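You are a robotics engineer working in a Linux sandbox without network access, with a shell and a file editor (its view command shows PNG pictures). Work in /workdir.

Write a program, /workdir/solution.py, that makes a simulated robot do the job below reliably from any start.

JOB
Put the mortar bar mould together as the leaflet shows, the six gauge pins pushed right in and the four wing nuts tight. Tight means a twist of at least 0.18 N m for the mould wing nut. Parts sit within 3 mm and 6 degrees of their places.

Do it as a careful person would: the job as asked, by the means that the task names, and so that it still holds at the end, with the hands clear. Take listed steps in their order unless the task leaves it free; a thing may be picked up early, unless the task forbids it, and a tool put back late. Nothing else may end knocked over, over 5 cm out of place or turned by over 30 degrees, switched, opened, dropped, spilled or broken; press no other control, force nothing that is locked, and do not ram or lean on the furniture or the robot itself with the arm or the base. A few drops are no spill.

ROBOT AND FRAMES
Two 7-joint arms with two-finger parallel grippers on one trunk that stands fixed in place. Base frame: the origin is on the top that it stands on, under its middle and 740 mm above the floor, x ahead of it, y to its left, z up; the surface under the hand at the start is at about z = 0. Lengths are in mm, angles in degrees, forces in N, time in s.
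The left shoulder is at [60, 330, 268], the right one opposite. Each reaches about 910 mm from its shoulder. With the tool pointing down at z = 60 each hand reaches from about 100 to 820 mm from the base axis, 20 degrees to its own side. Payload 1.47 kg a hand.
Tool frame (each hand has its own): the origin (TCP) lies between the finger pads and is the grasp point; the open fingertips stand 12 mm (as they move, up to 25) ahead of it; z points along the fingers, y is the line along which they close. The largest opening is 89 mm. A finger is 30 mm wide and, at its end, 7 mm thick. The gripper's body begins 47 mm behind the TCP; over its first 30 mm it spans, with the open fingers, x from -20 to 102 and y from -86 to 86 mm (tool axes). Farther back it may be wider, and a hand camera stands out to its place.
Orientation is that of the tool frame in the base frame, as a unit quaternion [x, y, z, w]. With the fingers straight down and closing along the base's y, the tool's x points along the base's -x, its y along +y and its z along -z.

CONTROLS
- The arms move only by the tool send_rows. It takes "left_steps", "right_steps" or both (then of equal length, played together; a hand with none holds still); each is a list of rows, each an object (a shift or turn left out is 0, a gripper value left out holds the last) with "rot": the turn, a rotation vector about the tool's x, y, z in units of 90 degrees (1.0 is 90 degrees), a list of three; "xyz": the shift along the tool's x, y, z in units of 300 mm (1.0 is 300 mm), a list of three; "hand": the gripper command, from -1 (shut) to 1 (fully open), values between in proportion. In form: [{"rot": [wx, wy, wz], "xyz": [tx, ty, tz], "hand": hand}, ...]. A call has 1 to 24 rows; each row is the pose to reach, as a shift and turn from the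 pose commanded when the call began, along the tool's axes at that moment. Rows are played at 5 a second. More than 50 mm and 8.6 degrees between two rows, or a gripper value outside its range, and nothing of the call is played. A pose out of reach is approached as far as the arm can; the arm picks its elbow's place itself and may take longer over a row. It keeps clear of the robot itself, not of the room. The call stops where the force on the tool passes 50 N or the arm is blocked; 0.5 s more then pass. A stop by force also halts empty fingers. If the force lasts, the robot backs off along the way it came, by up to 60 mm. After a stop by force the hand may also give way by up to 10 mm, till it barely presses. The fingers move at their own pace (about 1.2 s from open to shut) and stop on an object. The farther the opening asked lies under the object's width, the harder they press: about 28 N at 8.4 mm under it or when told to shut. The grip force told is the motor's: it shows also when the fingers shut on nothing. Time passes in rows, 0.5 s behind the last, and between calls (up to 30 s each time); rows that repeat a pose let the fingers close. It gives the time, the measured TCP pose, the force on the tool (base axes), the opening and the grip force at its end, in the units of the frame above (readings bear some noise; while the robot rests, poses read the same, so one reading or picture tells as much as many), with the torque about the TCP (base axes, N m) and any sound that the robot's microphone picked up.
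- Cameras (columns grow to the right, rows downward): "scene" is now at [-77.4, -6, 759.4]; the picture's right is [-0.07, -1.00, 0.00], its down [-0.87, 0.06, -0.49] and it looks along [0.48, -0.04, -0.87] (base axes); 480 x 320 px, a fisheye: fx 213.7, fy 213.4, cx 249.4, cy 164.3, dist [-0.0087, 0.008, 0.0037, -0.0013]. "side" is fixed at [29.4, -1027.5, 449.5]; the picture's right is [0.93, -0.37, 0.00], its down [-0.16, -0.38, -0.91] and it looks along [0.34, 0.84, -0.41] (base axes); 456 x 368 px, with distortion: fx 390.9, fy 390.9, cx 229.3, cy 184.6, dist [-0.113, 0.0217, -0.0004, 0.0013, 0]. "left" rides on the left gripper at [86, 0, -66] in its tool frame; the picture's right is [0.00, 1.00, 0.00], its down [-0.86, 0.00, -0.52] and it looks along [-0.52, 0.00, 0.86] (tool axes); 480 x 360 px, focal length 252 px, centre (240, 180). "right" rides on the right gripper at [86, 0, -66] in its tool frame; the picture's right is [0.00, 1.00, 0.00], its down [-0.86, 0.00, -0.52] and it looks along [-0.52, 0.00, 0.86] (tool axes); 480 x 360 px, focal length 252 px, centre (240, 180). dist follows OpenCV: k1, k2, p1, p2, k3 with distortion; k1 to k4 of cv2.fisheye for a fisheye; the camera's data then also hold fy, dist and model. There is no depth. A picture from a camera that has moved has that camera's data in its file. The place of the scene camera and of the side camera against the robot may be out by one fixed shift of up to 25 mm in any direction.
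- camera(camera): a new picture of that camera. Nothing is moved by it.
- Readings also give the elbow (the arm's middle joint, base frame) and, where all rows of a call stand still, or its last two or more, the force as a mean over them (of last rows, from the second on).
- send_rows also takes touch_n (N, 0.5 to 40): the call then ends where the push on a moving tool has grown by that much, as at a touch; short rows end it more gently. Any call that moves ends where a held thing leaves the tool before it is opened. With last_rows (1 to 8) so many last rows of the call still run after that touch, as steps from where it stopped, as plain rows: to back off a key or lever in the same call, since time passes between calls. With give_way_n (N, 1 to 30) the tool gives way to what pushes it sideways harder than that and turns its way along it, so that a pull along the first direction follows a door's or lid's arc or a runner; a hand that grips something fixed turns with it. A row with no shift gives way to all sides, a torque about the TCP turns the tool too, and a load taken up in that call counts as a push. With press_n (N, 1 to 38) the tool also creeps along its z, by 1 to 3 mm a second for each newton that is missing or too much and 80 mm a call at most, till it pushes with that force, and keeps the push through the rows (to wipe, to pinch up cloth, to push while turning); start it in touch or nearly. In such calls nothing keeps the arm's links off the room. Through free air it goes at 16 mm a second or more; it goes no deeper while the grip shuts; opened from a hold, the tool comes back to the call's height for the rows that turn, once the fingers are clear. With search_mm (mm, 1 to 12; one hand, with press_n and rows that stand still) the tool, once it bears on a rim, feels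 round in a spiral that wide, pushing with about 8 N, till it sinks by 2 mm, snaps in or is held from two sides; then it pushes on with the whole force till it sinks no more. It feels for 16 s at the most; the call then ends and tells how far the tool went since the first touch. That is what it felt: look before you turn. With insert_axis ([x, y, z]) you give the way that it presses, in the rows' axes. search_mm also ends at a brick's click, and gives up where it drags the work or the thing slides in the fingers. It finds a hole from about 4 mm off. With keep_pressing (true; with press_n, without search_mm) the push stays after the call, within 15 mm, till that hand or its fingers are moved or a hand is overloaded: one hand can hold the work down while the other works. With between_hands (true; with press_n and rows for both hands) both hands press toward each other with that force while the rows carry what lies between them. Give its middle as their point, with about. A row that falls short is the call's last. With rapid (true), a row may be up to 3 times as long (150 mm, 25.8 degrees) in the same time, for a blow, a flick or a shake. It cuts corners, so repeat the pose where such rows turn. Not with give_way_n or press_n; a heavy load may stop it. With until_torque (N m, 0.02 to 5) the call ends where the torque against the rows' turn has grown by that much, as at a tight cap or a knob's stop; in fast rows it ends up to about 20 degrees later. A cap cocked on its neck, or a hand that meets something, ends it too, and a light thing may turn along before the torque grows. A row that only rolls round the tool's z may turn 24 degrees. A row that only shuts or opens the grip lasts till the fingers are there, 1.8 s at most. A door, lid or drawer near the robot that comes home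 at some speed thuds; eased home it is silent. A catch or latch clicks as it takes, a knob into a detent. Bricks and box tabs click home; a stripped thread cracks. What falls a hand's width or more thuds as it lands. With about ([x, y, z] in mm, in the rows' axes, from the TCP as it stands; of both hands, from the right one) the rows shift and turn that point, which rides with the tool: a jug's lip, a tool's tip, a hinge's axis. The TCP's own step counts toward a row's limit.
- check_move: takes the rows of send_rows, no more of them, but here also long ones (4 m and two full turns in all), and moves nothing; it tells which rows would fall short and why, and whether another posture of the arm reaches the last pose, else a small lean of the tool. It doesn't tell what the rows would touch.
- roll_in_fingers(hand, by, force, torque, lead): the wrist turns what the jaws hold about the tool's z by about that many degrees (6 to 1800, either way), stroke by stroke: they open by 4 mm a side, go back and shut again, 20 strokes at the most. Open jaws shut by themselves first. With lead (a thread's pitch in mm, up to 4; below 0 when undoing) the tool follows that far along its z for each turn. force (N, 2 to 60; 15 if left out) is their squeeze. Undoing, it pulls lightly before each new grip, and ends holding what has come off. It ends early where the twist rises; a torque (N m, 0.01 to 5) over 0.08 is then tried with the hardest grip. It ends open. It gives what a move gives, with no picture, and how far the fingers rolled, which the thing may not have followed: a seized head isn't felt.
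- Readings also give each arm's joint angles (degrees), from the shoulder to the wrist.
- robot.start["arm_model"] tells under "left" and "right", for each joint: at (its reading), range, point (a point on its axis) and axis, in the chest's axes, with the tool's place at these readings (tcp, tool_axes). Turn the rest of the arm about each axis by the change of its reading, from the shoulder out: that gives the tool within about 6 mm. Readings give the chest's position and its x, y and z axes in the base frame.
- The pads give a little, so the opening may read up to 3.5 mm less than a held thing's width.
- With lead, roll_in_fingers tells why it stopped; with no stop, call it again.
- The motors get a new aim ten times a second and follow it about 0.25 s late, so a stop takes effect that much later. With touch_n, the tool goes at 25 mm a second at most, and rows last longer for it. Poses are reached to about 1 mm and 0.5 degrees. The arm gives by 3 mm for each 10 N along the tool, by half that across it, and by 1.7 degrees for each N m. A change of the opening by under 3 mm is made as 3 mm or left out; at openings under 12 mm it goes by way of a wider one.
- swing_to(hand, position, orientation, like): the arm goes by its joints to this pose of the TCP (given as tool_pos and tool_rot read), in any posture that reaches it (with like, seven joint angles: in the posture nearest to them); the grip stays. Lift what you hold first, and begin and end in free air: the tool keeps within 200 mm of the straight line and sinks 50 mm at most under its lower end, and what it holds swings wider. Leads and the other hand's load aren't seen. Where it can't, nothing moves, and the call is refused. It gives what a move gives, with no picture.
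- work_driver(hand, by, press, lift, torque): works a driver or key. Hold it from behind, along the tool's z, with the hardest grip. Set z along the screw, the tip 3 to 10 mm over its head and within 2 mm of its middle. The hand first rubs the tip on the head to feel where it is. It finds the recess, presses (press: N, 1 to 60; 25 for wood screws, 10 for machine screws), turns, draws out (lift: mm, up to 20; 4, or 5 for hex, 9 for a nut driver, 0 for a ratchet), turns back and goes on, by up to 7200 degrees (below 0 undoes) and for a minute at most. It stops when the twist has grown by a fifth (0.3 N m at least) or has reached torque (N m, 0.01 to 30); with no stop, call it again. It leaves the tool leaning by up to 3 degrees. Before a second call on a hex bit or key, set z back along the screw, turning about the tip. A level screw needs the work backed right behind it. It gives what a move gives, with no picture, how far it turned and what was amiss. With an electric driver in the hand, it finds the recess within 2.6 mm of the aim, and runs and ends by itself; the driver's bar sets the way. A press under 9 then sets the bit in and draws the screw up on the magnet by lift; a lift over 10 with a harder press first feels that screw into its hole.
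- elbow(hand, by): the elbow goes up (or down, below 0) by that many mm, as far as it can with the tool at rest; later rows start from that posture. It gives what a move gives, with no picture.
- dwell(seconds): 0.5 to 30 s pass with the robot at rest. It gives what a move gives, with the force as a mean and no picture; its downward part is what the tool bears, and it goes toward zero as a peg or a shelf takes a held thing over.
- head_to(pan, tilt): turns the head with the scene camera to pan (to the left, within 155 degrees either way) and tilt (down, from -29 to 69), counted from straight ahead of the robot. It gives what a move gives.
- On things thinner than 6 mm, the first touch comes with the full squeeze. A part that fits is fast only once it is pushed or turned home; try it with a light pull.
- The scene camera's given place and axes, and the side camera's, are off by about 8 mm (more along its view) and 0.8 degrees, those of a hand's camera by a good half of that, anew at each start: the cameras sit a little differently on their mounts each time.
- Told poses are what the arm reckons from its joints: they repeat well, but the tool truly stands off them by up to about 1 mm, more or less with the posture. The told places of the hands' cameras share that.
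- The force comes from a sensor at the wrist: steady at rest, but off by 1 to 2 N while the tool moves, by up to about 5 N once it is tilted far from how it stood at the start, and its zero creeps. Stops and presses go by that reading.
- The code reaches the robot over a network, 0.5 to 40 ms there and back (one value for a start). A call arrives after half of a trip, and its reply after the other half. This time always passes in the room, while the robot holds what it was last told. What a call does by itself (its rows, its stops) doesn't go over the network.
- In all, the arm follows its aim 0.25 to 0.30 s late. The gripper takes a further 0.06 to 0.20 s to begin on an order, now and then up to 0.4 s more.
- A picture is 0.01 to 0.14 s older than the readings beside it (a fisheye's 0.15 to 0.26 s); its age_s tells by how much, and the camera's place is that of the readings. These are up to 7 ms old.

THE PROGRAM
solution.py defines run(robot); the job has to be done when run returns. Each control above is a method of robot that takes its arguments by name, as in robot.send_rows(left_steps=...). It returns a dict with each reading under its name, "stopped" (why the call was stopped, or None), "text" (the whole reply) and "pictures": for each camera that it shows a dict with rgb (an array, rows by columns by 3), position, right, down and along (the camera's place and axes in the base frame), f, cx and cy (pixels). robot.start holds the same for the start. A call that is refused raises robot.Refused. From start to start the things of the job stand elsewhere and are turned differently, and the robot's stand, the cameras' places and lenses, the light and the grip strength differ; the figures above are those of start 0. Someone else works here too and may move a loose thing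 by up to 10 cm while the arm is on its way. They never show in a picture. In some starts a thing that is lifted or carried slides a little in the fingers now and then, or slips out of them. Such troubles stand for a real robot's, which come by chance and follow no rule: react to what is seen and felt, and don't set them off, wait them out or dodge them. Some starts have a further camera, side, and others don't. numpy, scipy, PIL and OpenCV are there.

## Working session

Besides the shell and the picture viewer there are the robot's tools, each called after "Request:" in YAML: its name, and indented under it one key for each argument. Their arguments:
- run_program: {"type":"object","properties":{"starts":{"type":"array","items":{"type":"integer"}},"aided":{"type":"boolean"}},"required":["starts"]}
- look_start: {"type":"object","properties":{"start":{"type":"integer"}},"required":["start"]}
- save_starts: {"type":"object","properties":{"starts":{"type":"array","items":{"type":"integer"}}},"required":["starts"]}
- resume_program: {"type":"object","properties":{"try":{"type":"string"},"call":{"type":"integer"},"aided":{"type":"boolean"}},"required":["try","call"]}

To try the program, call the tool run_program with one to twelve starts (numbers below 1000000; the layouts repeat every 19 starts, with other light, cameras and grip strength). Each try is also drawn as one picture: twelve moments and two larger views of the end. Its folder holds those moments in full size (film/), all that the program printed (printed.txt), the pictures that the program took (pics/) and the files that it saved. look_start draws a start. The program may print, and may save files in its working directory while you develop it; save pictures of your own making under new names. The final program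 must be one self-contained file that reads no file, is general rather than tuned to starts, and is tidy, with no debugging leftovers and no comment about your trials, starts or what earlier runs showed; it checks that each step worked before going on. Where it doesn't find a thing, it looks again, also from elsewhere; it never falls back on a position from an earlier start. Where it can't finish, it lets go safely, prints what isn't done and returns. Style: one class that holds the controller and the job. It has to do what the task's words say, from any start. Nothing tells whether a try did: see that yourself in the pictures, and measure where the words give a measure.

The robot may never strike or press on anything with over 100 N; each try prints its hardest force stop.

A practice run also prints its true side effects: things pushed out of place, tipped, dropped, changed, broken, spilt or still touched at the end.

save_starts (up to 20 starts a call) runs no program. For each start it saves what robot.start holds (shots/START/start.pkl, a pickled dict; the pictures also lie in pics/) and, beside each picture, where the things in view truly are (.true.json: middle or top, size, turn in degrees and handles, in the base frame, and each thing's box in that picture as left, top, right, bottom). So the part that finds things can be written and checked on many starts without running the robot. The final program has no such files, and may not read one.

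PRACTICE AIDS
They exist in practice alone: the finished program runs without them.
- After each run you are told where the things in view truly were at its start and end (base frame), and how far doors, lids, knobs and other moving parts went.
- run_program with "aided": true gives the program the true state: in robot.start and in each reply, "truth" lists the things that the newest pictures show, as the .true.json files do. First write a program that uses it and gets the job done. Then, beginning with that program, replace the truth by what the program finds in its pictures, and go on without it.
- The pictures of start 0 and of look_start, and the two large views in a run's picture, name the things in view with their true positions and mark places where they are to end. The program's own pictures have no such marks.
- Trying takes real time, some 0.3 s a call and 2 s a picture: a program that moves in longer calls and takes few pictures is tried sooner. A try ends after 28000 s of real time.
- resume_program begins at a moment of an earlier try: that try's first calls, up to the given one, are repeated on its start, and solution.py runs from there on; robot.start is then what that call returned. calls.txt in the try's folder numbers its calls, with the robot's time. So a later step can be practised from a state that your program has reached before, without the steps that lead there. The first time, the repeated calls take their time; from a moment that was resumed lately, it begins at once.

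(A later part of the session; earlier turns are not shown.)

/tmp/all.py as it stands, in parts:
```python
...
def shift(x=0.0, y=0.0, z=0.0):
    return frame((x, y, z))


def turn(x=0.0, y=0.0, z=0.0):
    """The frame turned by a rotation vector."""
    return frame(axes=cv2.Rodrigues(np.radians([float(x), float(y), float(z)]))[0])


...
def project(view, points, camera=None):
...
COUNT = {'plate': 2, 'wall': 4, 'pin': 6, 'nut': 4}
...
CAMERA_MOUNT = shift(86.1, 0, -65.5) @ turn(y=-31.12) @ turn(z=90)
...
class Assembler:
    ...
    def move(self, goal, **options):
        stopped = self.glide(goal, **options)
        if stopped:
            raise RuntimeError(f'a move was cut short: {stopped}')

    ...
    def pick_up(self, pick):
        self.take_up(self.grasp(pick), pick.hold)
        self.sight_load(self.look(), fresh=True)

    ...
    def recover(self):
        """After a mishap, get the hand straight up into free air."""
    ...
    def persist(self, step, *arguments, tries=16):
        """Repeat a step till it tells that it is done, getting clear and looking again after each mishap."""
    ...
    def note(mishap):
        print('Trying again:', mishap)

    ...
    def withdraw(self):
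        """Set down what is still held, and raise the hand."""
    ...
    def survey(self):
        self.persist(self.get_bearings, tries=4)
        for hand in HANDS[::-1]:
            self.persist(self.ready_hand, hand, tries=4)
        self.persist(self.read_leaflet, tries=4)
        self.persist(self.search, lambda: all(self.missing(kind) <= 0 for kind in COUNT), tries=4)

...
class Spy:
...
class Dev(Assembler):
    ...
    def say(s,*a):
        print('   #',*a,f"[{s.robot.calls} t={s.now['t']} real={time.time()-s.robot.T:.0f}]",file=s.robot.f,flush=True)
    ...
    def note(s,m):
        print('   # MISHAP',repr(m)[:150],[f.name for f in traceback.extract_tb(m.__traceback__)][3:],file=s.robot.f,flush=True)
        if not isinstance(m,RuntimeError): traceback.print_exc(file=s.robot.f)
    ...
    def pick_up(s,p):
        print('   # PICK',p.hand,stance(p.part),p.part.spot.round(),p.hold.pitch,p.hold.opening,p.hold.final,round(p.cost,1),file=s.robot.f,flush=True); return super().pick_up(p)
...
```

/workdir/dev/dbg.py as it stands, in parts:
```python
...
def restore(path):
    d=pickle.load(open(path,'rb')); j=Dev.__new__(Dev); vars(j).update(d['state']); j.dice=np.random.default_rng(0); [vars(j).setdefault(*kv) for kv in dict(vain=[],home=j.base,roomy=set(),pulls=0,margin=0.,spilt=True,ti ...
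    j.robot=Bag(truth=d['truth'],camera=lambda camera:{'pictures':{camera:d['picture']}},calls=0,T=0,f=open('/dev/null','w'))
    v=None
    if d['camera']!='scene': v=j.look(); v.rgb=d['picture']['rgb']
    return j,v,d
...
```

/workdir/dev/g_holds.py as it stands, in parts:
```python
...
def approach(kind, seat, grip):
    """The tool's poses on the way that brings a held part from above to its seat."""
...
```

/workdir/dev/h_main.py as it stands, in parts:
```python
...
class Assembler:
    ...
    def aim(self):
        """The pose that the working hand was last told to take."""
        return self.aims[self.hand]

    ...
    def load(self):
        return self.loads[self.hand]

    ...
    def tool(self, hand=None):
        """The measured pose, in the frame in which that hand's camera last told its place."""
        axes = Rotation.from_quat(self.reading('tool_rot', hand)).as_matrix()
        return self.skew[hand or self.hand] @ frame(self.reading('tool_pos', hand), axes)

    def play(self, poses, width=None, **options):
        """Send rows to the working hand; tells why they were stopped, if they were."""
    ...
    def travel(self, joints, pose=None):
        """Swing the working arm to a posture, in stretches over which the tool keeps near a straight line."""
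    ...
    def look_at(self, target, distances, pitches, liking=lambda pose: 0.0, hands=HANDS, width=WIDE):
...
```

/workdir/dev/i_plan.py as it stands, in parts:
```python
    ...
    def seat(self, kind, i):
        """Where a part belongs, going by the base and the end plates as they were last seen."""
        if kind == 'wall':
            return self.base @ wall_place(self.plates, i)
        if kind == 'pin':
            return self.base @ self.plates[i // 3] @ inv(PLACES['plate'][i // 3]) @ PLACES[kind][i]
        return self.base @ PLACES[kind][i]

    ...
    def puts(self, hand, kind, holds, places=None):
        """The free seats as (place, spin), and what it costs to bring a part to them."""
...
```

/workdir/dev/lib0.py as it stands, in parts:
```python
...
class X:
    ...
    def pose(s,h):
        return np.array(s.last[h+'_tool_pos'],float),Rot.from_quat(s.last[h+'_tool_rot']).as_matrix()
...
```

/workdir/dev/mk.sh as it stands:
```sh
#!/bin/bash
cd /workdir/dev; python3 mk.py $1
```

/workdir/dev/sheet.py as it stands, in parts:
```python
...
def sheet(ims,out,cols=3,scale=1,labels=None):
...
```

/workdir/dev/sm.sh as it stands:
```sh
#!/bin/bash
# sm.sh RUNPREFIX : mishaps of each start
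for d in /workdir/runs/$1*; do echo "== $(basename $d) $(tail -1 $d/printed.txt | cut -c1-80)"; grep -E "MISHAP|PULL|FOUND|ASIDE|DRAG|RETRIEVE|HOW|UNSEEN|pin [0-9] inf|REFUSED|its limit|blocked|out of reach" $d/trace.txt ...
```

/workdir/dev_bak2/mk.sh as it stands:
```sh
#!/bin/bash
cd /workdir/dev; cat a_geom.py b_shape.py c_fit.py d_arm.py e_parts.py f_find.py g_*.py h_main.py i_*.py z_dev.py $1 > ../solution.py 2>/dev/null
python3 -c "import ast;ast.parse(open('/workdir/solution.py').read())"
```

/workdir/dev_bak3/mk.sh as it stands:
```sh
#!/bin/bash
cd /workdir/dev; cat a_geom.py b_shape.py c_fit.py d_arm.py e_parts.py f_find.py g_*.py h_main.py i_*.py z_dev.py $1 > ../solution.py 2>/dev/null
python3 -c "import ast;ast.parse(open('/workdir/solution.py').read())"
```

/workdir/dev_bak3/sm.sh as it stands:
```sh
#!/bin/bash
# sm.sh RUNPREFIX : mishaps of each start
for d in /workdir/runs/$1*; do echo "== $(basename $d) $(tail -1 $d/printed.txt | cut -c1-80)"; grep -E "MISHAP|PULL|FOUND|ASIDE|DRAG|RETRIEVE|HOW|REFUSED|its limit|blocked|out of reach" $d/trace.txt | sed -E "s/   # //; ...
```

```bash
cd /workdir/dev; for s in 20 22 28 33; do N=22 W=150 ./sm.sh 045_start$s; done
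```

```text
== 045_start20 Not done: 1 x nut not fitted, 4 x nut not tight
1 203 swing_to REFUSED it found no way there; nothing moved [ 23. 36. 0. 103. -111. -44. 60.] [453. 68. 123.]
1 DRAG wall [222 t=381.4]
1 MISHAP the pin slipped out of the fingers) [play, check_load]
1 ASIDE pin False 1 [418 t=716.8]
1 420 swing_to REFUSED it found no way there; nothing moved [ 81. -2. 0. 141. -46. 60. 132.] [242. 0. 129.]
1 ASIDE lying nut False 1 [555 t=968.1]
1 MISHAP the nut slipped out of the fingers) [play, check_load]
1 603 swing_to REFUSED it found no way there; nothing moved [ 79. 17. 0. 122. -82. 66. 136.] [341. 133. 172.]
1 MISHAP the nut slipped out of the fingers) [travel, check_load]
1 RETRIEVE nut [337. -33. 10.] 0.0 0 [610 t=1050.0]
1 HOW nut [337. -34. 10.] right 0 0 [-12. 24.] [-55. 0.23 0. ] [613 t=1052.5]
1 RETRIEVE nut [338. -34. 11.] 0.0 0 [623 t=1076.7]
1 HOW nut [338. -34. 11.] right 0 0 [-12. 24.] [-55. 0.26 0. ] [626 t=1081.2]
1 RETRIEVE nut [337. -34. 10.] 0.0 0 [638 t=1104.5]
1 HOW nut [337. -34. 11.] right 0 0 [-12. 24.] [-55. 0.25 0. ] [641 t=1107.0]
1 RETRIEVE nut [337. -34. 10.] 0.0 0 [653 t=1129.9]
1 HOW nut [337. -34. 10.] right 0 0 [-12. 24.] [-55. 0.28 0. ] [656 t=1132.6]
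1 RETRIEVE nut [337. -34. 10.] 0.0 0 [668 t=1155.0]
1 HOW nut [338. -34. 11.] left 40 48.0 [-11. 22.] None [671 t=1157.3]
1 MISHAP "a move was cut short: stopped in row 12 (left hand): the force on the tool changed by as much as was asked; the commanded pose now lies [retri
1 RETRIEVE nut [338. -34. 11.] 0.0 0 [679 t=1176.6]
1 HOW nut [337. -34. 11.] left 0 0 [12. 24.] [-55. 0.19 0. ] [683 t=1181.7]
== 045_start22 Not done: 1 x nut not fitted, 3 x nut not tight
1 MISHAP the nut slipped out of the fingers) [play, check_load]
1 MISHAP the nut was not caught) [tighten, screw_down]
3 nut 3 UNSEEN
1 MISHAP a nut is missing from the mould) [tighten, strike_off]
1 RETRIEVE upturned nut [264. -89. 22.] 12.0 0 [631 t=1095.9]
1 MISHAP the nut is not where it was) [retrieve, retrieve]
1 RETRIEVE upturned nut [265. -89. 22.] 12.0 0 [639 t=1106.1]
1 MISHAP the nut is not where it was) [retrieve, retrieve]
1 RETRIEVE lying nut [261. -90. 18.] 12.0 0 [653 t=1120.1]
1 MISHAP the nut is not where it was) [retrieve, retrieve]
1 RETRIEVE upturned nut [265. -89. 22.] 12.0 0 [661 t=1131.2]
1 MISHAP the nut is not where it was) [retrieve, retrieve]
1 RETRIEVE nut [264. -95. 22.] 12.0 0 [667 t=1137.0]
1 MISHAP the nut is not where it was) [retrieve, retrieve]
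1 RETRIEVE upturned nut [264. -89. 22.] 12.0 0 [690 t=1169.9]
1 MISHAP the nut is not where it was) [retrieve, retrieve]
1 RETRIEVE upturned nut [265. -89. 22.] 12.0 0 [698 t=1180.2]
1 MISHAP the nut is not where it was) [retrieve, retrieve]
1 RETRIEVE lying nut [262. -90. 18.] 12.0 0 [712 t=1194.0]
1 MISHAP the nut is not where it was) [retrieve, retrieve]
1 RETRIEVE upturned nut [265. -89. 22.] 12.0 0 [720 t=1204.3]
1 HOW upturned nut [261. -88. 23.] left 0 48.0 [-4. 20.] None [723 t=1208.5]
== 045_start28 Not done: 1 x pin not fitted, 4 x nut not fitted, pins not checked, 4 x nut not 
1 204 swing_to REFUSED it found no way there; nothing moved [ 62. 31. 0. 111. 105. -40. -56.] [485. -19. 123.]
1 DRAG wall [226 t=405.2]
1 MISHAP the pin slipped out of the fingers) [play, check_load]
1 MISHAP the pin is not clear to see) [pick_up, grasp]
1 MISHAP the pin is not where it was) [grasp, locate]
1 ASIDE pin False 1 [441 t=763.2]
1 443 swing_to REFUSED it found no way there; nothing moved [ 22. 10. 0. 142. -111. -42. 44.] [282. 14. 129.]
== 045_start33 Not done: 4 x wall not fitted, 6 x pin not fitted, 4 x nut not fitted, pins not 
1 MISHAP the plate slipped out of the fingers) [play, check_load]
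2 MISHAP the wall did not go in) [deliver, lower_bar]
1 MISHAP the base is not where it was) [deliver, sight_mould]
1 FOUND [337.2 -18.9] 180.0 err[ 0.2 0.1 -33.2] yaw-0.0 tilt0 [142 t=240.3]
1 ASIDE wall False 4 [142 t=240.3]
3 MISHAP the wall did not go in) [deliver, lower_bar]
1 ASIDE wall True 4 [189 t=351.6]
3 MISHAP the wall did not go in) [deliver, lower_bar]
1 ASIDE wall True 4 [239 t=456.9]
2 MISHAP the wall did not go in) [deliver, lower_bar]
1 ASIDE wall True 3 [283 t=545.4]
1 MISHAP the wall did not go in) [deliver, lower_bar]
1 ASIDE wall False 1 [316 t=609.9]
```

```bash
cd /workdir/dev; cat > ctx.sh <<'E'
#!/bin/bash
# ctx.sh RUN pattern before after
grep -E "$2" -B${3:-6} -A${4:-3} /workdir/runs/$1/trace.txt | grep -v "# mould" | sed -E "s/ q \[[^]]*\]//; s/send_rows //; s/camera (left|right) //; s/\{\} //; s/, /,/g; s/'//g; s/ +/ /g; s/ T \[[^]]*\]//; s/stopped in row/stop/; s/\((left|right) hand\)//; s/\(DEV[^)]*\)//; s/RuntimeError//; s/touch_n: //" | cut -c1-${W:-135}
E
chmod +x ctx.sh; ./ctx.sh 045_start33 "slipped out" 22 6; ./ctx.sh 045_start20 "slipped out" 7 1
```

```text
 # STEP fit_next (plate,) True 139.6
 # PICK right plate [215. 232. 20.] -12 36 True 1.2
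85 swing_to left 0 t 141.5 [444.8,73.9,425.9] F [0.1,0.1,-0.6] w 36.0 0.0 
86 swing_to left 0 t 143.6 [376.9,284.0,651.1] F [-0.1,-0.1,-0.5] w 36.0 0.1 
87 right 1 t 145.2 [377.2,-283.3,651.5] F [1.1,-0.2,0.4] w 56.0 0.1 
88 swing_to right 0 t 147.5 [452.2,43.7,436.2] F [0.3,-0.5,0.1] w 56.0 0.2 
89 swing_to right 0 t 149.9 [217.8,230.6,138.8] F [0.1,-0.9,-0.8] w 56.0 0.0 
90 v025 [pick_up,grasp,locate]
91 right 1 t 151.9 [217.8,230.7,137.9] F [0.3,0.3,-0.6] w 36.0 0.1 
92 right 5 t 153.5 [216.1,229.4,77.3] F [0.0,-0.3,-0.2] w 36.0 0.1 
93 v026 [pick_up,pick_up,grasp]
94 right 1 t 154.3 [217.7,229.3,70.5] F [1.0,-0.6,-0.5] w 36.0 0.0 
95 right 7 {6} t 156.3 [217.1,229.4,38.0] F [-0.1,-0.8,-0.3] w 36.0 0.1 
96 right 1 t 157.9 [217.0,229.2,37.8] F [0.0,-1.1,-0.3] w 12.0 28.1 
97 right 7 t 160.0 [217.5,229.6,138.2] F [-0.2,-0.7,-7.4] w 12.0 28.2 
98 v027 [fit_next,pick_up,pick_up]
 # load plate 0.90 214 [0.2 0. 0. 0. 0.1 0. ] err[-0.3 0.6 0.2] yaw-0.0 tilt0
99 swing_to right 0 t 162.5 [397.7,-48.3,125.6] F [0.6,-0.4,-6.8] w 12.0 27.9 
100 v028 [advance,fit_next,deliver]
 # load plate 0.84 214 same err[ 0.2 0.5 -0.5] yaw0.2 tilt0
101 right 4 t 163.8 [420.4,-23.9,112.2] F [0.5,-0.3,-0.2] w 0.0 22.4 stop 4 : the held thing left the tool; the commanded pose is now t
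 # MISHAP (the plate slipped out of the fingers) [fit_next,deliver,lower_bar,line_up,move,glide,play,check_load]
102 right 1 t 165.8 [420.3,-24.9,111.8] F [0.0,-0.8,-0.1] w 12.0 0.0 
103 right 1 {20} t 166.6 [420.5,-24.9,114.1] F [0.1,-0.6,0.2] w 12.0 0.1 
 # STEP make_room (wall,) None 166.6
 # PICK right wall [176. 133. 20.] -12 36 True 0.6
104 right 1 t 174.4 [420.4,-24.9,114.0] F [0.1,-0.5,0.1] w 55.2 0.1 
105 swing_to right 0 t 176.4 [178.2,133.6,137.8] F [-0.1,-0.4,-0.4] w 55.2 0.0 
345 right 1 t 596.4 [243.5,154.6,126.9] F [-0.1,0.4,-0.3] w 31.9 0.0 
346 right 4 t 597.8 [243.4,155.7,67.1] F [-0.3,-0.2,0.2] w 31.9 0.1 
347 v085 [pick_up,pick_up,grasp]
348 right 1 t 599.3 [242.8,156.1,58.1] F [0.2,-0.1,0.2] w 31.9 0.0 
349 right 7 {6} t 601.3 [243.2,156.1,26.4] F [0.1,-0.5,-0.1] w 31.9 0.1 
350 right 1 t 602.4 [243.2,156.0,26.3] F [0.1,-0.4,-0.1] w 16.0 18.4 
351 right 7 t 604.2 [243.6,155.5,126.6] F [0.2,-0.1,-0.2] w 12.2 0.1 stop 7 : the held thing left the tool; the commanded pose is now t
 # MISHAP (the pin slipped out of the fingers) [fit_next,pick_up,pick_up,take_up,move,glide,play,check_load]
352 right 1 t 606.3 [243.7,155.5,126.7] F [0.0,0.0,-0.5] w 88.2 0.1 
--
571 right 8 {6} t 998.0 [244.2,34.3,37.5] F [-0.2,-0.2,0.8] w 16.7 0.1 stop 8 : the force on the tool changed by as much as was asked; 
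572 right 4 t 999.4 [244.1,32.9,45.2] F [0.1,-0.3,0.0] w 16.7 0.0 
573 right 1 t 1000.7 [244.1,32.9,45.2] F [-0.1,-0.2,0.0] w 50.2 0.1 
574 right 2 t 1001.7 [239.4,42.6,43.2] F [0.0,-0.2,-0.3] w 50.2 0.1 
575 right 3 {6} t 1002.9 [239.8,42.6,27.9] F [-0.4,-0.1,0.4] w 50.2 0.0 
576 right 1 t 1004.2 [239.6,43.3,28.9] F [-0.8,-1.3,3.5] w 35.7 17.3 
577 right 7 t 1005.1 [239.0,43.0,59.8] F [-0.4,0.0,-0.2] w 33.1 0.6 stop 3 : the held thing left the tool; the commanded pose is now th
 # MISHAP (the nut slipped out of the fingers) [fit_next,pick_up,pick_up,take_up,move,glide,play,check_load]
578 right 1 t 1006.1 [239.0,42.8,59.7] F [-0.4,0.2,-0.2] w 45.2 0.0 
--
599 right 4 {6} t 1035.8 [235.0,39.6,27.3] F [-0.2,0.1,-0.1] w 49.8 0.1 
600 right 1 t 1037.0 [235.1,40.3,28.8] F [0.2,0.3,2.3] w 35.7 17.6 
601 right 7 t 1038.9 [235.7,40.3,127.6] F [-0.5,-0.1,-0.3] w 35.7 16.9 
602 v130 [fit_next,pick_up,pick_up]
 # load nut 0.74 162 [-0.3 -0.1 -0. -0. -0.6 -0.4] err[-0.1 0.9 -0.1] yaw-0.6 tilt91
603 swing_to REFUSED it found no way there; nothing moved [ 79. 17. 0. 122. -82. 66. 136.] [341. 133. 172.]
604 swing_to right 0 t 1041.2 [293.6,48.5,133.6] F [-0.8,0.3,-0.2] w 32.3 0.1 stopped : the held thing left the tool; the commanded pos
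 # MISHAP (the nut slipped out of the fingers) [fit_next,deliver,travel,check_load]
605 right 1 t 1043.0 [294.7,48.2,133.4] F [-0.2,0.0,0.1] w 87.8 0.0 
```

```bash
cd /workdir/dev; grep camera ../runs/045_start20/trace.txt | awk '$1>=610 && $1<=626'| cut -c1-80; grep camera ../runs/045_start22/trace.txt | awk '$1>=620 && $1<=640' | cut -c1-80; grep camera ../runs/045_start28/trace.txt | tail -3 | cut -c1-80; ./ctx.sh 045_start22 "slipped out" 8 1;  grep -E "# (STEP|PICK|MISHAP|ASIDE)" ../runs/045_start28/trace.txt | tail -22 | cut -c1-100; ./ctx.sh 045_start28 "slipped out" 4 1
```

```text
610 camera right v132 ['advance', 'fit_next', 'search']
613 camera right v133 ['retrieve', 'look_down', 'look_at']
623 camera right v134 ['search', 'look_down', 'look_at']
626 camera right v135 ['retrieve', 'look_down', 'look_at']
621 camera left v120 ['advance', 'advance', 'tighten']
623 camera left v121 ['advance', 'advance', 'tighten']
625 camera left v122 ['advance', 'advance', 'tighten']
629 camera left v123 ['search', 'look_down', 'look_at']
631 camera left v124 ['advance', 'fit_next', 'search']
634 camera left v125 ['retrieve', 'look_down', 'look_at']
637 camera left v126 ['search', 'look_down', 'look_at']
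639 camera left v127 ['advance', 'fit_next', 'search']
1100 camera right v349 ['advance', 'fit_next', 'search']
1105 camera left v350 ['advance', 'fit_next', 'search']
1107 camera left v351 ['advance', 'fit_next', 'search']
532 left 6 t 917.2 [229.2,-91.2,105.3] F [-0.3,1.0,-0.1] w 35.6 16.7 
533 v117 [fit_next,deliver,start_nut]
534 left 1 t 918.7 [229.2,-91.2,105.1] F [-0.4,1.0,-0.3] w 35.6 26.8 
535 left 2 t 919.7 [227.2,-92.0,88.2] F [-0.5,0.8,-0.2] w 35.6 27.0 
536 left 3 t 920.9 [227.7,-91.6,83.7] F [-0.5,0.9,0.0] w 35.6 27.6 
537 left 24 {8} t 924.6 [226.5,-90.4,80.3] F [-0.9,1.6,-0.3] w 13.6 1.1 stop 18 : the held thing left the tool; the commanded pose is n
 # MISHAP (the nut slipped out of the fingers) [fit_next,deliver,start_nut,feel_in,wiggle,play,check_load]
538 left 1 t 925.8 [226.4,-90.2,80.6] F [-0.4,1.3,-0.4] w 25.2 0.0 
--
 # HOW upturned nut [261. -88. 23.] left 0 48.0 [-4. 20.] None [723 t=1208.5 real=2284]
724 left 1 t 1210.9 [352.8,-88.9,186.4] F [-0.1,-0.2,-0.8] w 48.0 0.1 
725 swing_to left 0 t 1213.7 [260.3,-91.7,138.6] F [-0.1,0.4,-0.9] w 48.0 0.1 
726 left 4 t 1215.1 [261.1,-91.8,82.8] F [0.0,0.5,-0.9] w 48.0 0.0 
727 left 12 {6} t 1218.0 [260.5,-92.0,38.1] F [-0.3,0.4,-0.7] w 48.0 0.0 
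728 left 1 t 1223.6 [258.1,-91.5,37.9] F [-3.1,0.9,0.2] w 32.4 28.3 
729 left 7 t 1225.6 [260.8,-91.3,138.5] F [-0.2,0.5,-0.7] w 0.0 22.7 
 # MISHAP (the nut slipped out of the fingers) [fit_next,retrieve,retrieve,take_up,move,glide,play,check_load]
730 left 1 t 1227.9 [260.8,-91.4,138.2] F [-0.3,0.6,-0.5] w 87.6 0.0 
   # MISHAP RuntimeError('the pin is not where it was') ['fit_next', 'pick_up', 'pick_up', 'grasp', 
   # PICK left pin [803.  -1.   7.] 40 32 False 25.0
   # ASIDE pin False 1 [441 t=763.2 real=1441]
   # STEP fit_next ('pin',) False 782.5
   # PICK left pin [279.  -4.   7.] 0 32 True 2.0
   # STEP fit_next ('pin',) True 824.9
   # STEP fit_next ('pin',) False 882.8
   # STEP fit_next ('pin',) False 939.9
   # STEP fit_next ('pin',) False 1009.7
   # STEP fit_next ('pin',) False 1068.8
   # STEP fit_next ('pin',) False 1129.4
   # STEP fit_next ('pin',) False 1186.8
   # STEP fit_next ('pin',) False 1245.5
   # STEP fit_next ('pin',) False 1300.3
   # STEP fit_next ('pin',) False 1355.0
   # STEP fit_next ('pin',) False 1429.3
   # STEP fit_next ('pin',) False 1488.0
   # STEP fit_next ('pin',) False 1551.6
   # STEP fit_next ('pin',) False 1625.1
   # STEP fit_next ('pin',) False 1683.5
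   # STEP fit_next ('pin',) False 1741.6
   # STEP fit_next ('pin',) False 1797.4
386 left 1 t 682.3 [296.0,-146.2,58.0] F [-0.3,-0.6,-0.3] w 31.6 0.2 
387 left 7 {6} t 684.3 [295.7,-145.9,25.9] F [0.0,-0.4,-0.2] w 31.6 0.1 
388 left 1 t 685.5 [295.7,-146.0,26.0] F [0.1,-0.4,-0.2] w 16.0 18.3 
389 left 7 t 687.0 [295.1,-145.9,104.9] F [-0.5,0.0,-0.3] w 11.6 0.0 stop 6 : the held thing left the tool; the commanded pose is now t
 # MISHAP (the pin slipped out of the fingers) [fit_next,pick_up,pick_up,take_up,move,glide,play,check_load]
390 left 1 t 688.2 [295.1,-145.9,104.7] F [0.0,-0.2,-0.4] w 23.7 0.0 
```

```bash
cd /workdir/dev; cat x.py; cat > crop.py <<'E'
"crop.py RUN:n:x,y,z ... : zoomed crops round a point"
from dbg import *
ims=[]
for a in sys.argv[1:]:
    run,n,p=a.split(':'); j,v,d=restore(f'/workdir/runs/{run}/v{int(n):03d}.pkl')
    u=project(v,np.array(eval(p),float)); R=int(os.environ.get('R',60))
    im=cv2.getRectSubPix(v.rgb,(2*R,2*R),(float(u[0]),float(u[1]))); ims.append(cv2.resize(im,(320,320),interpolation=cv2.INTER_CUBIC))
sheet(ims,'/workdir/pics/s.png',min(len(ims),3),1)
E
python3 crop.py 045_start20:133:337,-34,10 045_start22:125:269,-83,24 045_start22:123:269,-83,24 045_start28:351:328,-178,7 045_start28:350:328,-178,7 045_start33:31:410,-38,40
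```

```text
"python3 x.py run:n ... : crop round the loose part or load nearest to the tool, raw | overlay"
from dbg import *
ims=[]
for a in sys.argv[1:]:
    run,n=a.split(':'); j,v,d=restore(f'/workdir/runs/{run}/v{int(n):03d}.pkl'); C=inv(v.camera)
    if j.load: kind,pose=j.load.kind,v.tool@j.load.grip
    else: p=min(j.loose,key=lambda p:np.linalg.norm((p.spot-carry(v.tool,(0,0,30)))[:2])); kind,pose=p.kind,p.pose
    c=project(v,middle(kind,pose)).round().astype(int); R=40; Z=4
    I={}; draw([(v,SHAPES[kind],C@pose,[],True)],Z,(0,255,255),I); im=np.pad(I[id(v)],((R*Z,R*Z),(R*Z,R*Z),(0,0)))
    ims.append(im[c[1]*Z:(c[1]+2*R)*Z,c[0]*Z:(c[0]+2*R)*Z].copy()); cv2.putText(ims[-1],a[9:],(2,14),0,.5,(255,0,0),1)
sheet(ims,'/workdir/pics/s.png',min(len(ims),4),1)
```

View /workdir/pics/s.png

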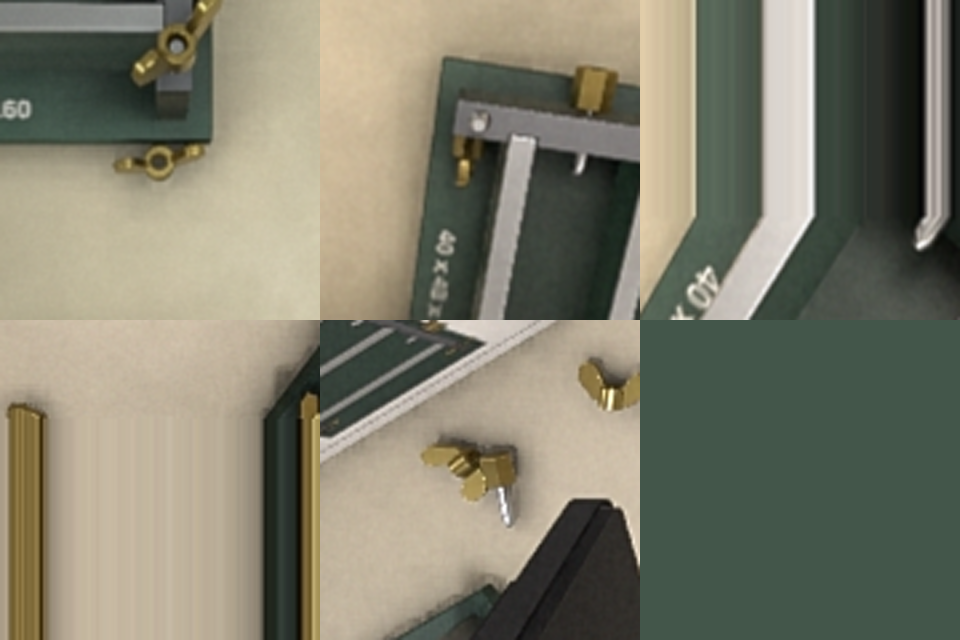

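```bash
cd /workdir/dev; cat rf.py; cat > rdrop.py <<'E'
def run(robot):
    spy=Spy(robot); j=Dev(spy); spy.job=j
    R=np.random.default_rng(int(abs(robot.start['left_tool_pos'][0]*1000+robot.start['right_tool_pos'][1]*77)))
    j.survey(); j.roomy=set(COUNT)
    def drop(kind):
        pick=j.plan(kind)
        if pick is None or pick.slide is not None: return
        j.pick_up(pick); load=j.load; mode=R.choice(['lift','near','above','line','over'],p=[.15,.2,.25,.2,.2])
        if mode!='lift':
            seats,costs,joints=j.puts(j.hand,kind,[load]); k=costs[0].argmin()
            if np.isfinite(costs[0,k]):
                i,spin=seats[k]; ap=approach(kind,j.seat(kind,i)@turn(z=spin),load.grip); j.travel(joints[0,k],ap[0])
                if mode=='line': j.move(shift(*R.normal(0,2,2),2)@ap[1])
                if mode=='over': j.move(shift(*R.normal(0,35,2),10)@ap[0]@turn(z=R.normal(0,20)))
                if mode=='near': j.move(shift(*R.normal(0,70,2),25)@ap[0]@turn(z=R.normal(0,25)))
        j.loads[j.hand]=None
        way=np.append(R.normal(0,9,2),0)*(mode in('lift','near','over')); tilt=R.normal(0,2,3)*(mode in('lift','near','over'))
        j.play([shift(*way*k)@j.aim@turn(*tilt*k) for k in(1,2,3,4)],40)
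        spot=j.tool()[:3,3]*(1,1,0)+(0,0,20); j.say('DROP',kind,mode,spot.round()); j.recover(); views=[]
        for _ in range(3):
            eyes=[v.camera[:3,3] for v in views]
            views.append(j.look_at(spot,(280,340),(22,36,50),lambda pose:sum(4*max(0,1-np.linalg.norm((pose@CAMERA_MOUNT)[:3,3]-e)/220) for e in eyes)))
        j.say('VIEWS',kind,spy.n-2,*spot.round())
    plan=[('plate',1),('plate',1),('wall',1),('wall',1)] if R.uniform()<.4 else [('plate',0),('plate',0),('wall',0),('wall',1),('wall',1),('wall',1)]
    for kind,d in plan:
        try:
            if d: drop(kind)
            else: j.persist(j.fit_next,kind,tries=4)
        except Exception as e:
            j.note(e)
            try: j.withdraw()
            except Exception: pass
E
./mk.sh rdrop.py
```

```text
def run(robot):
    spy=Spy(robot); j=Dev(spy); spy.job=j; j.work(); j.say('end')
```

Request:
run_program:
  starts: [38,40,41,44,45,52,55,56]
  aided: true

```text
start 38: the program ran to its end; ended at 572 s after 361 calls; force stops 0; side effects: none; picture: runs/046_start38/film.png
truly, at the start (base frame, mm): mould base middle [313.0, -81.0, 33.0], turned 82.0 degrees; end plate middle [260.0, 227.0, 20.0], turned -12.0 degrees; gauge pin middle [326.0, 273.0, 7.0], turned -171.0 degrees; gauge pin middle [471.0, 72.0, 7.0], turned -44.0 degrees; gauge pin middle [408.0, 102.0, 7.0], turned -147.0 degrees; mould wall middle [123.0, 65.0, 20.0], turned 114.0 degrees; mould wall middle [579.0, 220.0, 20.0], turned 81.0 degrees; end plate middle [135.0, -508.0, 20.0], turned 166.0 degrees; gauge pin middle [295.0, -392.0, 7.0], turned 110.0 degrees; gauge pin middle [484.0, -285.0, 7.0], turned -114.0 degrees; gauge pin middle [476.0, -349.0, 7.0], turned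 177.0 degrees; mould wall middle [325.0, -512.0, 20.0], turned 71.0 degrees; mould wall middle [258.0, -277.0, 20.0], turned -16.0 degrees; mould wing nut middle [478.0, -64.0, 6.0], turned -139.0 degrees; mould wing nut middle [421.0, 162.0, 11.0], turned -93.0 degrees; mould wing nut middle [489.0, -218.0, 6.0], turned 91.0 degrees
truly, at the end (base frame, mm): mould base middle [313.0, -81.0, 33.0], turned 82.0 degrees; end plate middle [349.0, 157.0, 6.0], turned 142.0 degrees; gauge pin middle [326.0, 273.0, 7.0], turned -171.0 degrees; gauge pin middle [471.0, 72.0, 7.0], turned -44.0 degrees; gauge pin middle [408.0, 102.0, 7.0], turned -147.0 degrees; mould wall middle [239.0, -71.0, 32.0], turned 82.0 degrees; mould wall middle [272.0, -191.0, 16.0], turned 96.0 degrees; end plate middle [326.0, 4.0, 32.0], turned -98.0 degrees; gauge pin middle [295.0, -392.0, 7.0], turned 110.0 degrees; gauge pin middle [484.0, -285.0, 7.0], turned -114.0 degrees; gauge pin middle [476.0, -349.0, 7.0], turned 177.0 degrees; mould wall middle [315.0, -84.0, 32.0], turned -105.0 degrees; mould wall middle [250.0, -305.0, 5.0], turned -16.0 degrees; mould wing nut middle [478.0, -64.0, 6.0], turned -139.0 degrees; mould wing nut middle [489.0, -218.0, 6.0], turned 91.0 degrees; mould wing nut middle [532.0, -156.0, 6.0], turned 75.0 degrees

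start 40: the program ran to its end; ended at 238 s after 171 calls; force stops 0; side effects: none; picture: runs/046_start40/film.png
truly, at the start (base frame, mm): mould base middle [301.0, -62.0, 33.0], turned 13.0 degrees; end plate middle [237.0, 269.0, 20.0], turned 28.0 degrees; gauge pin middle [325.0, 137.0, 7.0], turned 84.0 degrees; gauge pin middle [343.0, 232.0, 7.0], turned -110.0 degrees; gauge pin middle [465.0, 204.0, 7.0], turned -107.0 degrees; mould wall middle [88.0, 93.0, 20.0], turned 81.0 degrees; mould wall middle [585.0, 200.0, 20.0], turned -19.0 degrees; end plate middle [283.0, -258.0, 20.0], turned 94.0 degrees; gauge pin middle [165.0, -430.0, 7.0], turned -69.0 degrees; gauge pin middle [417.0, -257.0, 7.0], turned 64.0 degrees; gauge pin middle [433.0, -342.0, 7.0], turned 74.0 degrees; mould wall middle [119.0, -156.0, 20.0], turned 86.0 degrees; mould wall middle [532.0, -460.0, 20.0], turned 1.0 degrees; mould wing nut middle [461.0, -92.0, 11.0], turned -114.0 degrees; mould wing nut middle [480.0, 87.0, 6.0], turned 160.0 degrees; mould wing nut middle [468.0, -200.0, 6.0], turned 1.0 degrees
truly, at the end (base frame, mm): mould base middle [301.0, -62.0, 33.0], turned 13.0 degrees; end plate middle [353.0, -43.0, 18.0], turned 105.0 degrees; gauge pin middle [325.0, 137.0, 7.0], turned 84.0 degrees; gauge pin middle [343.0, 232.0, 7.0], turned -110.0 degrees; gauge pin middle [465.0, 204.0, 7.0], turned -107.0 degrees; mould wall middle [314.0, -134.0, 44.0], turned 14.0 degrees; mould wall middle [585.0, 200.0, 20.0], turned -19.0 degrees; end plate middle [295.0, -94.0, 18.0], turned 134.0 degrees; gauge pin middle [165.0, -430.0, 7.0], turned -69.0 degrees; gauge pin middle [417.0, -257.0, 7.0], turned 64.0 degrees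; gauge pin middle [433.0, -342.0, 7.0], turned 74.0 degrees; mould wall middle [119.0, -156.0, 20.0], turned 86.0 degrees; mould wall middle [364.0, -154.0, 38.0], turned 15.0 degrees; mould wing nut middle [461.0, -92.0, 11.0], turned -114.0 degrees; mould wing nut middle [480.0, 87.0, 6.0], turned 160.0 degrees; mould wing nut middle [468.0, -200.0, 6.0], turned 1.0 degrees

start 41: the program ran to its end; ended at 395 s after 243 calls; force stops 0; side effects: none; picture: runs/046_start41/film.png
truly, at the start (base frame, mm): mould base middle [346.0, -4.0, 33.0], turned -8.0 degrees; end plate middle [241.0, 177.0, 20.0], turned 70.0 degrees; gauge pin middle [404.0, 178.0, 7.0], turned 9.0 degrees; gauge pin middle [403.0, 228.0, 7.0], turned -125.0 degrees; gauge pin middle [511.0, 281.0, 7.0], turned -148.0 degrees; mould wall middle [279.0, 355.0, 20.0], turned 88.0 degrees; mould wall middle [465.0, 395.0, 20.0], turned -65.0 degrees; end plate middle [394.0, -178.0, 20.0], turned 82.0 degrees; gauge pin middle [369.0, -239.0, 7.0], turned -170.0 degrees; gauge pin middle [388.0, -324.0, 7.0], turned -147.0 degrees; gauge pin middle [471.0, -235.0, 7.0], turned 95.0 degrees; mould wall middle [227.0, -365.0, 20.0], turned 48.0 degrees; mould wall middle [115.0, -54.0, 20.0], turned 111.0 degrees; mould wing nut middle [512.0, 209.0, 6.0], turned 67.0 degrees; mould wing nut middle [518.0, 150.0, 6.0], turned 104.0 degrees; mould wing nut middle [520.0, 53.0, 6.0], turned 57.0 degrees
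truly, at the end (base frame, mm): mould base middle [346.0, -4.0, 33.0], turned -8.0 degrees; end plate middle [432.0, -16.0, 32.0], turned 172.0 degrees; gauge pin middle [404.0, 178.0, 7.0], turned 9.0 degrees; gauge pin middle [403.0, 228.0, 7.0], turned -125.0 degrees; gauge pin middle [511.0, 281.0, 7.0], turned -148.0 degrees; mould wall middle [355.0, 18.0, 52.0], turned 173.0 degrees; mould wall middle [357.0, 70.0, 32.0], turned -8.0 degrees; end plate middle [260.0, 8.0, 32.0], turned -8.0 degrees; gauge pin middle [369.0, -239.0, 7.0], turned -170.0 degrees; gauge pin middle [388.0, -324.0, 7.0], turned -147.0 degrees; gauge pin middle [471.0, -235.0, 7.0], turned 95.0 degrees; mould wall middle [357.0, 46.0, 52.0], turned -7.0 degrees; mould wall middle [113.0, -51.0, 20.0], turned 111.0 degrees; mould wing nut middle [512.0, 209.0, 6.0], turned 67.0 degrees; mould wing nut middle [518.0, 150.0, 6.0], turned 104.0 degrees; mould wing nut middle [520.0, 53.0, 6.0], turned 57.0 degrees

start 44: the program ran to its end; ended at 395 s after 250 calls; force stops 0; side effects: none; picture: runs/046_start44/film.png
truly, at the start (base frame, mm): mould base middle [379.0, 202.0, 33.0], turned -88.0 degrees; end plate middle [221.0, 426.0, 20.0], turned -154.0 degrees; gauge pin middle [353.0, 462.0, 7.0], turned -67.0 degrees; gauge pin middle [408.0, 363.0, 7.0], turned -75.0 degrees; gauge pin middle [426.0, 542.0, 7.0], turned -87.0 degrees; mould wall middle [554.0, 548.0, 20.0], turned -101.0 degrees; mould wall middle [305.0, 624.0, 20.0], turned 83.0 degrees; end plate middle [145.0, -38.0, 20.0], turned -131.0 degrees; gauge pin middle [293.0, -34.0, 7.0], turned 104.0 degrees; gauge pin middle [405.0, 57.0, 7.0], turned 84.0 degrees; gauge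 pin middle [482.0, 5.0, 7.0], turned 104.0 degrees; mould wall middle [169.0, 73.0, 20.0], turned -9.0 degrees; mould wall middle [211.0, 201.0, 20.0], turned 112.0 degrees; mould wing nut middle [464.0, 389.0, 11.0], turned -54.0 degrees; mould wing nut middle [545.0, 365.0, 11.0], turned -56.0 degrees; mould wing nut middle [522.0, 175.0, 11.0], turned -97.0 degrees
truly, at the end (base frame, mm): mould base middle [379.0, 202.0, 33.0], turned -88.0 degrees; end plate middle [383.0, 115.0, 32.0], turned 92.0 degrees; gauge pin middle [353.0, 462.0, 7.0], turned -67.0 degrees; gauge pin middle [408.0, 363.0, 7.0], turned -75.0 degrees; gauge pin middle [426.0, 542.0, 7.0], turned -87.0 degrees; mould wall middle [405.0, 203.0, 55.0], turned 92.0 degrees; mould wall middle [304.0, 623.0, 20.0], turned 83.0 degrees; end plate middle [376.0, 288.0, 32.0], turned -88.0 degrees; gauge pin middle [293.0, -34.0, 7.0], turned 104.0 degrees; gauge pin middle [405.0, 57.0, 7.0], turned 84.0 degrees; gauge pin middle [482.0, 5.0, 7.0], turned 104.0 degrees; mould wall middle [455.0, 204.0, 32.0], turned -88.0 degrees; mould wall middle [330.0, 197.0, 37.0], turned -94.0 degrees; mould wing nut middle [464.0, 389.0, 11.0], turned -54.0 degrees; mould wing nut middle [545.0, 365.0, 11.0], turned -56.0 degrees; mould wing nut middle [522.0, 175.0, 11.0], turned -97.0 degrees

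start 45: the program ran to its end; ended at 377 s after 233 calls; force stops 0; side effects: none; picture: runs/046_start45/film.png
truly, at the start (base frame, mm): mould base middle [356.0, -48.0, 33.0], turned -164.0 degrees; end plate middle [318.0, 156.0, 20.0], turned -116.0 degrees; gauge pin middle [286.0, 403.0, 7.0], turned 26.0 degrees; gauge pin middle [461.0, 152.0, 7.0], turned -99.0 degrees; gauge pin middle [503.0, 295.0, 7.0], turned -84.0 degrees; mould wall middle [207.0, 426.0, 20.0], turned 88.0 degrees; mould wall middle [303.0, 278.0, 20.0], turned -161.0 degrees; end plate middle [237.0, -258.0, 20.0], turned 55.0 degrees; gauge pin middle [385.0, -262.0, 7.0], turned 138.0 degrees; gauge pin middle [466.0, -250.0, 7.0], turned 103.0 degrees; gauge pin middle [602.0, -309.0, 7.0], turned -97.0 degrees; mould wall middle [265.0, -417.0, 20.0], turned 160.0 degrees; mould wall middle [462.0, -415.0, 20.0], turned 136.0 degrees; mould wing nut middle [476.0, 231.0, 6.0], turned 3.0 degrees; mould wing nut middle [523.0, 162.0, 6.0], turned 30.0 degrees; mould wing nut middle [526.0, -117.0, 11.0], turned -93.0 degrees
truly, at the end (base frame, mm): mould base middle [356.0, -48.0, 33.0], turned -164.0 degrees; end plate middle [439.0, -25.0, 32.0], turned -164.0 degrees; gauge pin middle [286.0, 403.0, 7.0], turned 26.0 degrees; gauge pin middle [461.0, 152.0, 7.0], turned -99.0 degrees; gauge pin middle [503.0, 295.0, 7.0], turned -84.0 degrees; mould wall middle [373.0, -9.0, 41.0], turned -151.0 degrees; mould wall middle [335.0, 24.0, 32.0], turned -165.0 degrees; end plate middle [273.0, -71.0, 32.0], turned 16.0 degrees; gauge pin middle [385.0, -262.0, 7.0], turned 138.0 degrees; gauge pin middle [466.0, -250.0, 7.0], turned 103.0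 degrees; gauge pin middle [602.0, -309.0, 7.0], turned -97.0 degrees; mould wall middle [394.0, -94.0, 41.0], turned -177.0 degrees; mould wall middle [462.0, -415.0, 20.0], turned 136.0 degrees; mould wing nut middle [476.0, 231.0, 6.0], turned 3.0 degrees; mould wing nut middle [523.0, 162.0, 6.0], turned 30.0 degrees; mould wing nut middle [526.0, -117.0, 11.0], turned -93.0 degrees

start 52: the program ran to its end; ended at 374 s after 238 calls; force stops 0; side effects: none; picture: runs/046_start52/film.png
truly, at the start (base frame, mm): mould base middle [337.0, -19.0, 33.0], turned -180.0 degrees; end plate middle [215.0, 230.0, 20.0], turned -112.0 degrees; gauge pin middle [293.0, 146.0, 7.0], turned -61.0 degrees; gauge pin middle [473.0, 194.0, 7.0], turned -53.0 degrees; gauge pin middle [592.0, 210.0, 7.0], turned 38.0 degrees; mould wall middle [541.0, 319.0, 20.0], turned -5.0 degrees; mould wall middle [176.0, 131.0, 20.0], turned -168.0 degrees; end plate middle [316.0, -232.0, 20.0], turned 90.0 degrees; gauge pin middle [293.0, -456.0, 7.0], turned 102.0 degrees; gauge pin middle [443.0, -449.0, 7.0], turned 9.0 degrees; mould wall middle [333.0, -297.0, 20.0], turned -23.0 degrees; mould wall middle [188.0, -381.0, 20.0], turned 118.0 degrees; mould wing nut middle [511.0, -93.0, 6.0], turned -1.0 degrees; mould wing nut middle [475.0, 96.0, 6.0], turned -55.0 degrees; mould wing nut middle [513.0, -32.0, 6.0], turned -152.0 degrees; mould wing nut middle [480.0, -270.0, 6.0], turned 171.0 degrees
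truly, at the end (base frame, mm): mould base middle [337.0, -19.0, 33.0], turned -180.0 degrees; end plate middle [423.0, -18.0, 32.0], turned -180.0 degrees; gauge pin middle [293.0, 146.0, 7.0], turned -61.0 degrees; gauge pin middle [473.0, 194.0, 7.0], turned -53.0 degrees; gauge pin middle [592.0, 210.0, 7.0], turned 38.0 degrees; mould wall middle [372.0, -5.0, 42.0], turned -34.0 degrees; mould wall middle [176.0, 133.0, 20.0], turned -167.0 degrees; end plate middle [250.0, -18.0, 32.0], turned 0.0 degrees; gauge pin middle [293.0, -456.0, 7.0], turned 102.0 degrees; gauge pin middle [425.0, -404.0, 7.0], turned -36.0 degrees; gauge pin middle [443.0, -449.0, 7.0], turned 9.0 degrees; mould wall middle [336.0, -93.0, 32.0], turned 0.0 degrees; mould wall middle [332.0, 57.0, 52.0], turned 180.0 degrees; mould wing nut middle [511.0, -93.0, 6.0], turned -1.0 degrees; mould wing nut middle [475.0, 96.0, 6.0], turned -55.0 degrees; mould wing nut middle [513.0, -32.0, 6.0], turned -152.0 degrees

start 55: the program ran to its end; ended at 388 s after 246 calls; force stops 0; side effects: none; picture: runs/046_start55/film.png
truly, at the start (base frame, mm): mould base middle [338.0, -88.0, 33.0], turned 3.0 degrees; end plate middle [487.0, 334.0, 20.0], turned -165.0 degrees; gauge pin middle [406.0, 281.0, 7.0], turned -170.0 degrees; gauge pin middle [453.0, 183.0, 7.0], turned 154.0 degrees; gauge pin middle [599.0, 208.0, 7.0], turned -58.0 degrees; mould wall middle [296.0, 356.0, 20.0], turned -83.0 degrees; mould wall middle [168.0, 123.0, 20.0], turned -40.0 degrees; end plate middle [151.0, -124.0, 20.0], turned -157.0 degrees; gauge pin middle [367.0, -303.0, 7.0], turned 85.0 degrees; gauge pin middle [422.0, -348.0, 7.0], turned -100.0 degrees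; gauge pin middle [516.0, -333.0, 7.0], turned -71.0 degrees; mould wall middle [214.0, -402.0, 20.0], turned -178.0 degrees; mould wall middle [416.0, -440.0, 20.0], turned -154.0 degrees; mould wing nut middle [363.0, 148.0, 6.0], turned -14.0 degrees; mould wing nut middle [475.0, 124.0, 6.0], turned 96.0 degrees; mould wing nut middle [408.0, -235.0, 11.0], turned -81.0 degrees
truly, at the end (base frame, mm): mould base middle [338.0, -88.0, 33.0], turned 3.0 degrees; end plate middle [424.0, -83.0, 32.0], turned -177.0 degrees; gauge pin middle [406.0, 281.0, 7.0], turned -170.0 degrees; gauge pin middle [453.0, 183.0, 7.0], turned 154.0 degrees; gauge pin middle [599.0, 208.0, 7.0], turned -58.0 degrees; mould wall middle [333.0, -96.0, 38.0], turned 0.0 degrees; mould wall middle [343.0, -162.0, 32.0], turned -177.0 degrees; end plate middle [252.0, -93.0, 32.0], turned 3.0 degrees; gauge pin middle [367.0, -303.0, 7.0], turned 85.0 degrees; gauge pin middle [422.0, -348.0, 7.0], turned -100.0 degrees; gauge pin middle [516.0, -333.0, 7.0], turned -71.0 degrees; mould wall middle [354.0, 5.0, 17.0], turned 47.0 degrees; mould wall middle [393.0, -223.0, 5.0], turned -170.0 degrees; mould wing nut middle [363.0, 148.0, 6.0], turned -14.0 degrees; mould wing nut middle [475.0, 124.0, 6.0], turned 96.0 degrees; mould wing nut middle [471.0, -305.0, 6.0], turned -103.0 degrees

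start 56: the program ran to its end; ended at 393 s after 245 calls; force stops 0; side effects: none; picture: runs/046_start56/film.png
truly, at the start (base frame, mm): mould base middle [313.0, 29.0, 33.0], turned 98.0 degrees; end plate middle [368.0, 177.0, 20.0], turned -87.0 degrees; gauge pin middle [416.0, 335.0, 7.0], turned -168.0 degrees; gauge pin middle [415.0, 237.0, 7.0], turned -104.0 degrees; gauge pin middle [484.0, 341.0, 7.0], turned -61.0 degrees; mould wall middle [200.0, 278.0, 20.0], turned 42.0 degrees; mould wall middle [341.0, 304.0, 20.0], turned 81.0 degrees; end plate middle [380.0, -187.0, 20.0], turned 92.0 degrees; gauge pin middle [322.0, -273.0, 7.0], turned 168.0 degrees; gauge pin middle [380.0, -296.0, 7.0], turned 121.0 degrees; gauge pin middle [365.0, -134.0, 7.0], turned 80.0 degrees; mould wall middle [290.0, -449.0, 20.0], turned -50.0 degrees; mould wall middle [238.0, -244.0, 20.0], turned -82.0 degrees; mould wing nut middle [516.0, -14.0, 6.0], turned 93.0 degrees; mould wing nut middle [489.0, 276.0, 6.0], turned 144.0 degrees; mould wing nut middle [468.0, -107.0, 6.0], turned -174.0 degrees
truly, at the end (base frame, mm): mould base middle [313.0, 29.0, 33.0], turned 98.0 degrees; end plate middle [302.0, 114.0, 32.0], turned -82.0 degrees; gauge pin middle [416.0, 335.0, 7.0], turned -168.0 degrees; gauge pin middle [415.0, 237.0, 7.0], turned -104.0 degrees; gauge pin middle [484.0, 341.0, 7.0], turned -61.0 degrees; mould wall middle [337.0, 38.0, 58.0], turned 99.0 degrees; mould wall middle [315.0, 21.0, 53.0], turned 98.0 degrees; end plate middle [324.0, -57.0, 32.0], turned 98.0 degrees; gauge pin middle [322.0, -273.0, 7.0], turned 168.0 degrees; gauge pin middle [380.0, -296.0, 7.0], turned 121.0 degrees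; gauge pin middle [365.0, -134.0, 7.0], turned 80.0 degrees; mould wall middle [338.0, 80.0, 45.0], turned 111.0 degrees; mould wall middle [388.0, 38.0, 32.0], turned -83.0 degrees; mould wing nut middle [516.0, -14.0, 6.0], turned 93.0 degrees; mould wing nut middle [489.0, 276.0, 6.0], turned 144.0 degrees; mould wing nut middle [468.0, -107.0, 6.0], turned -174.0 degrees
```

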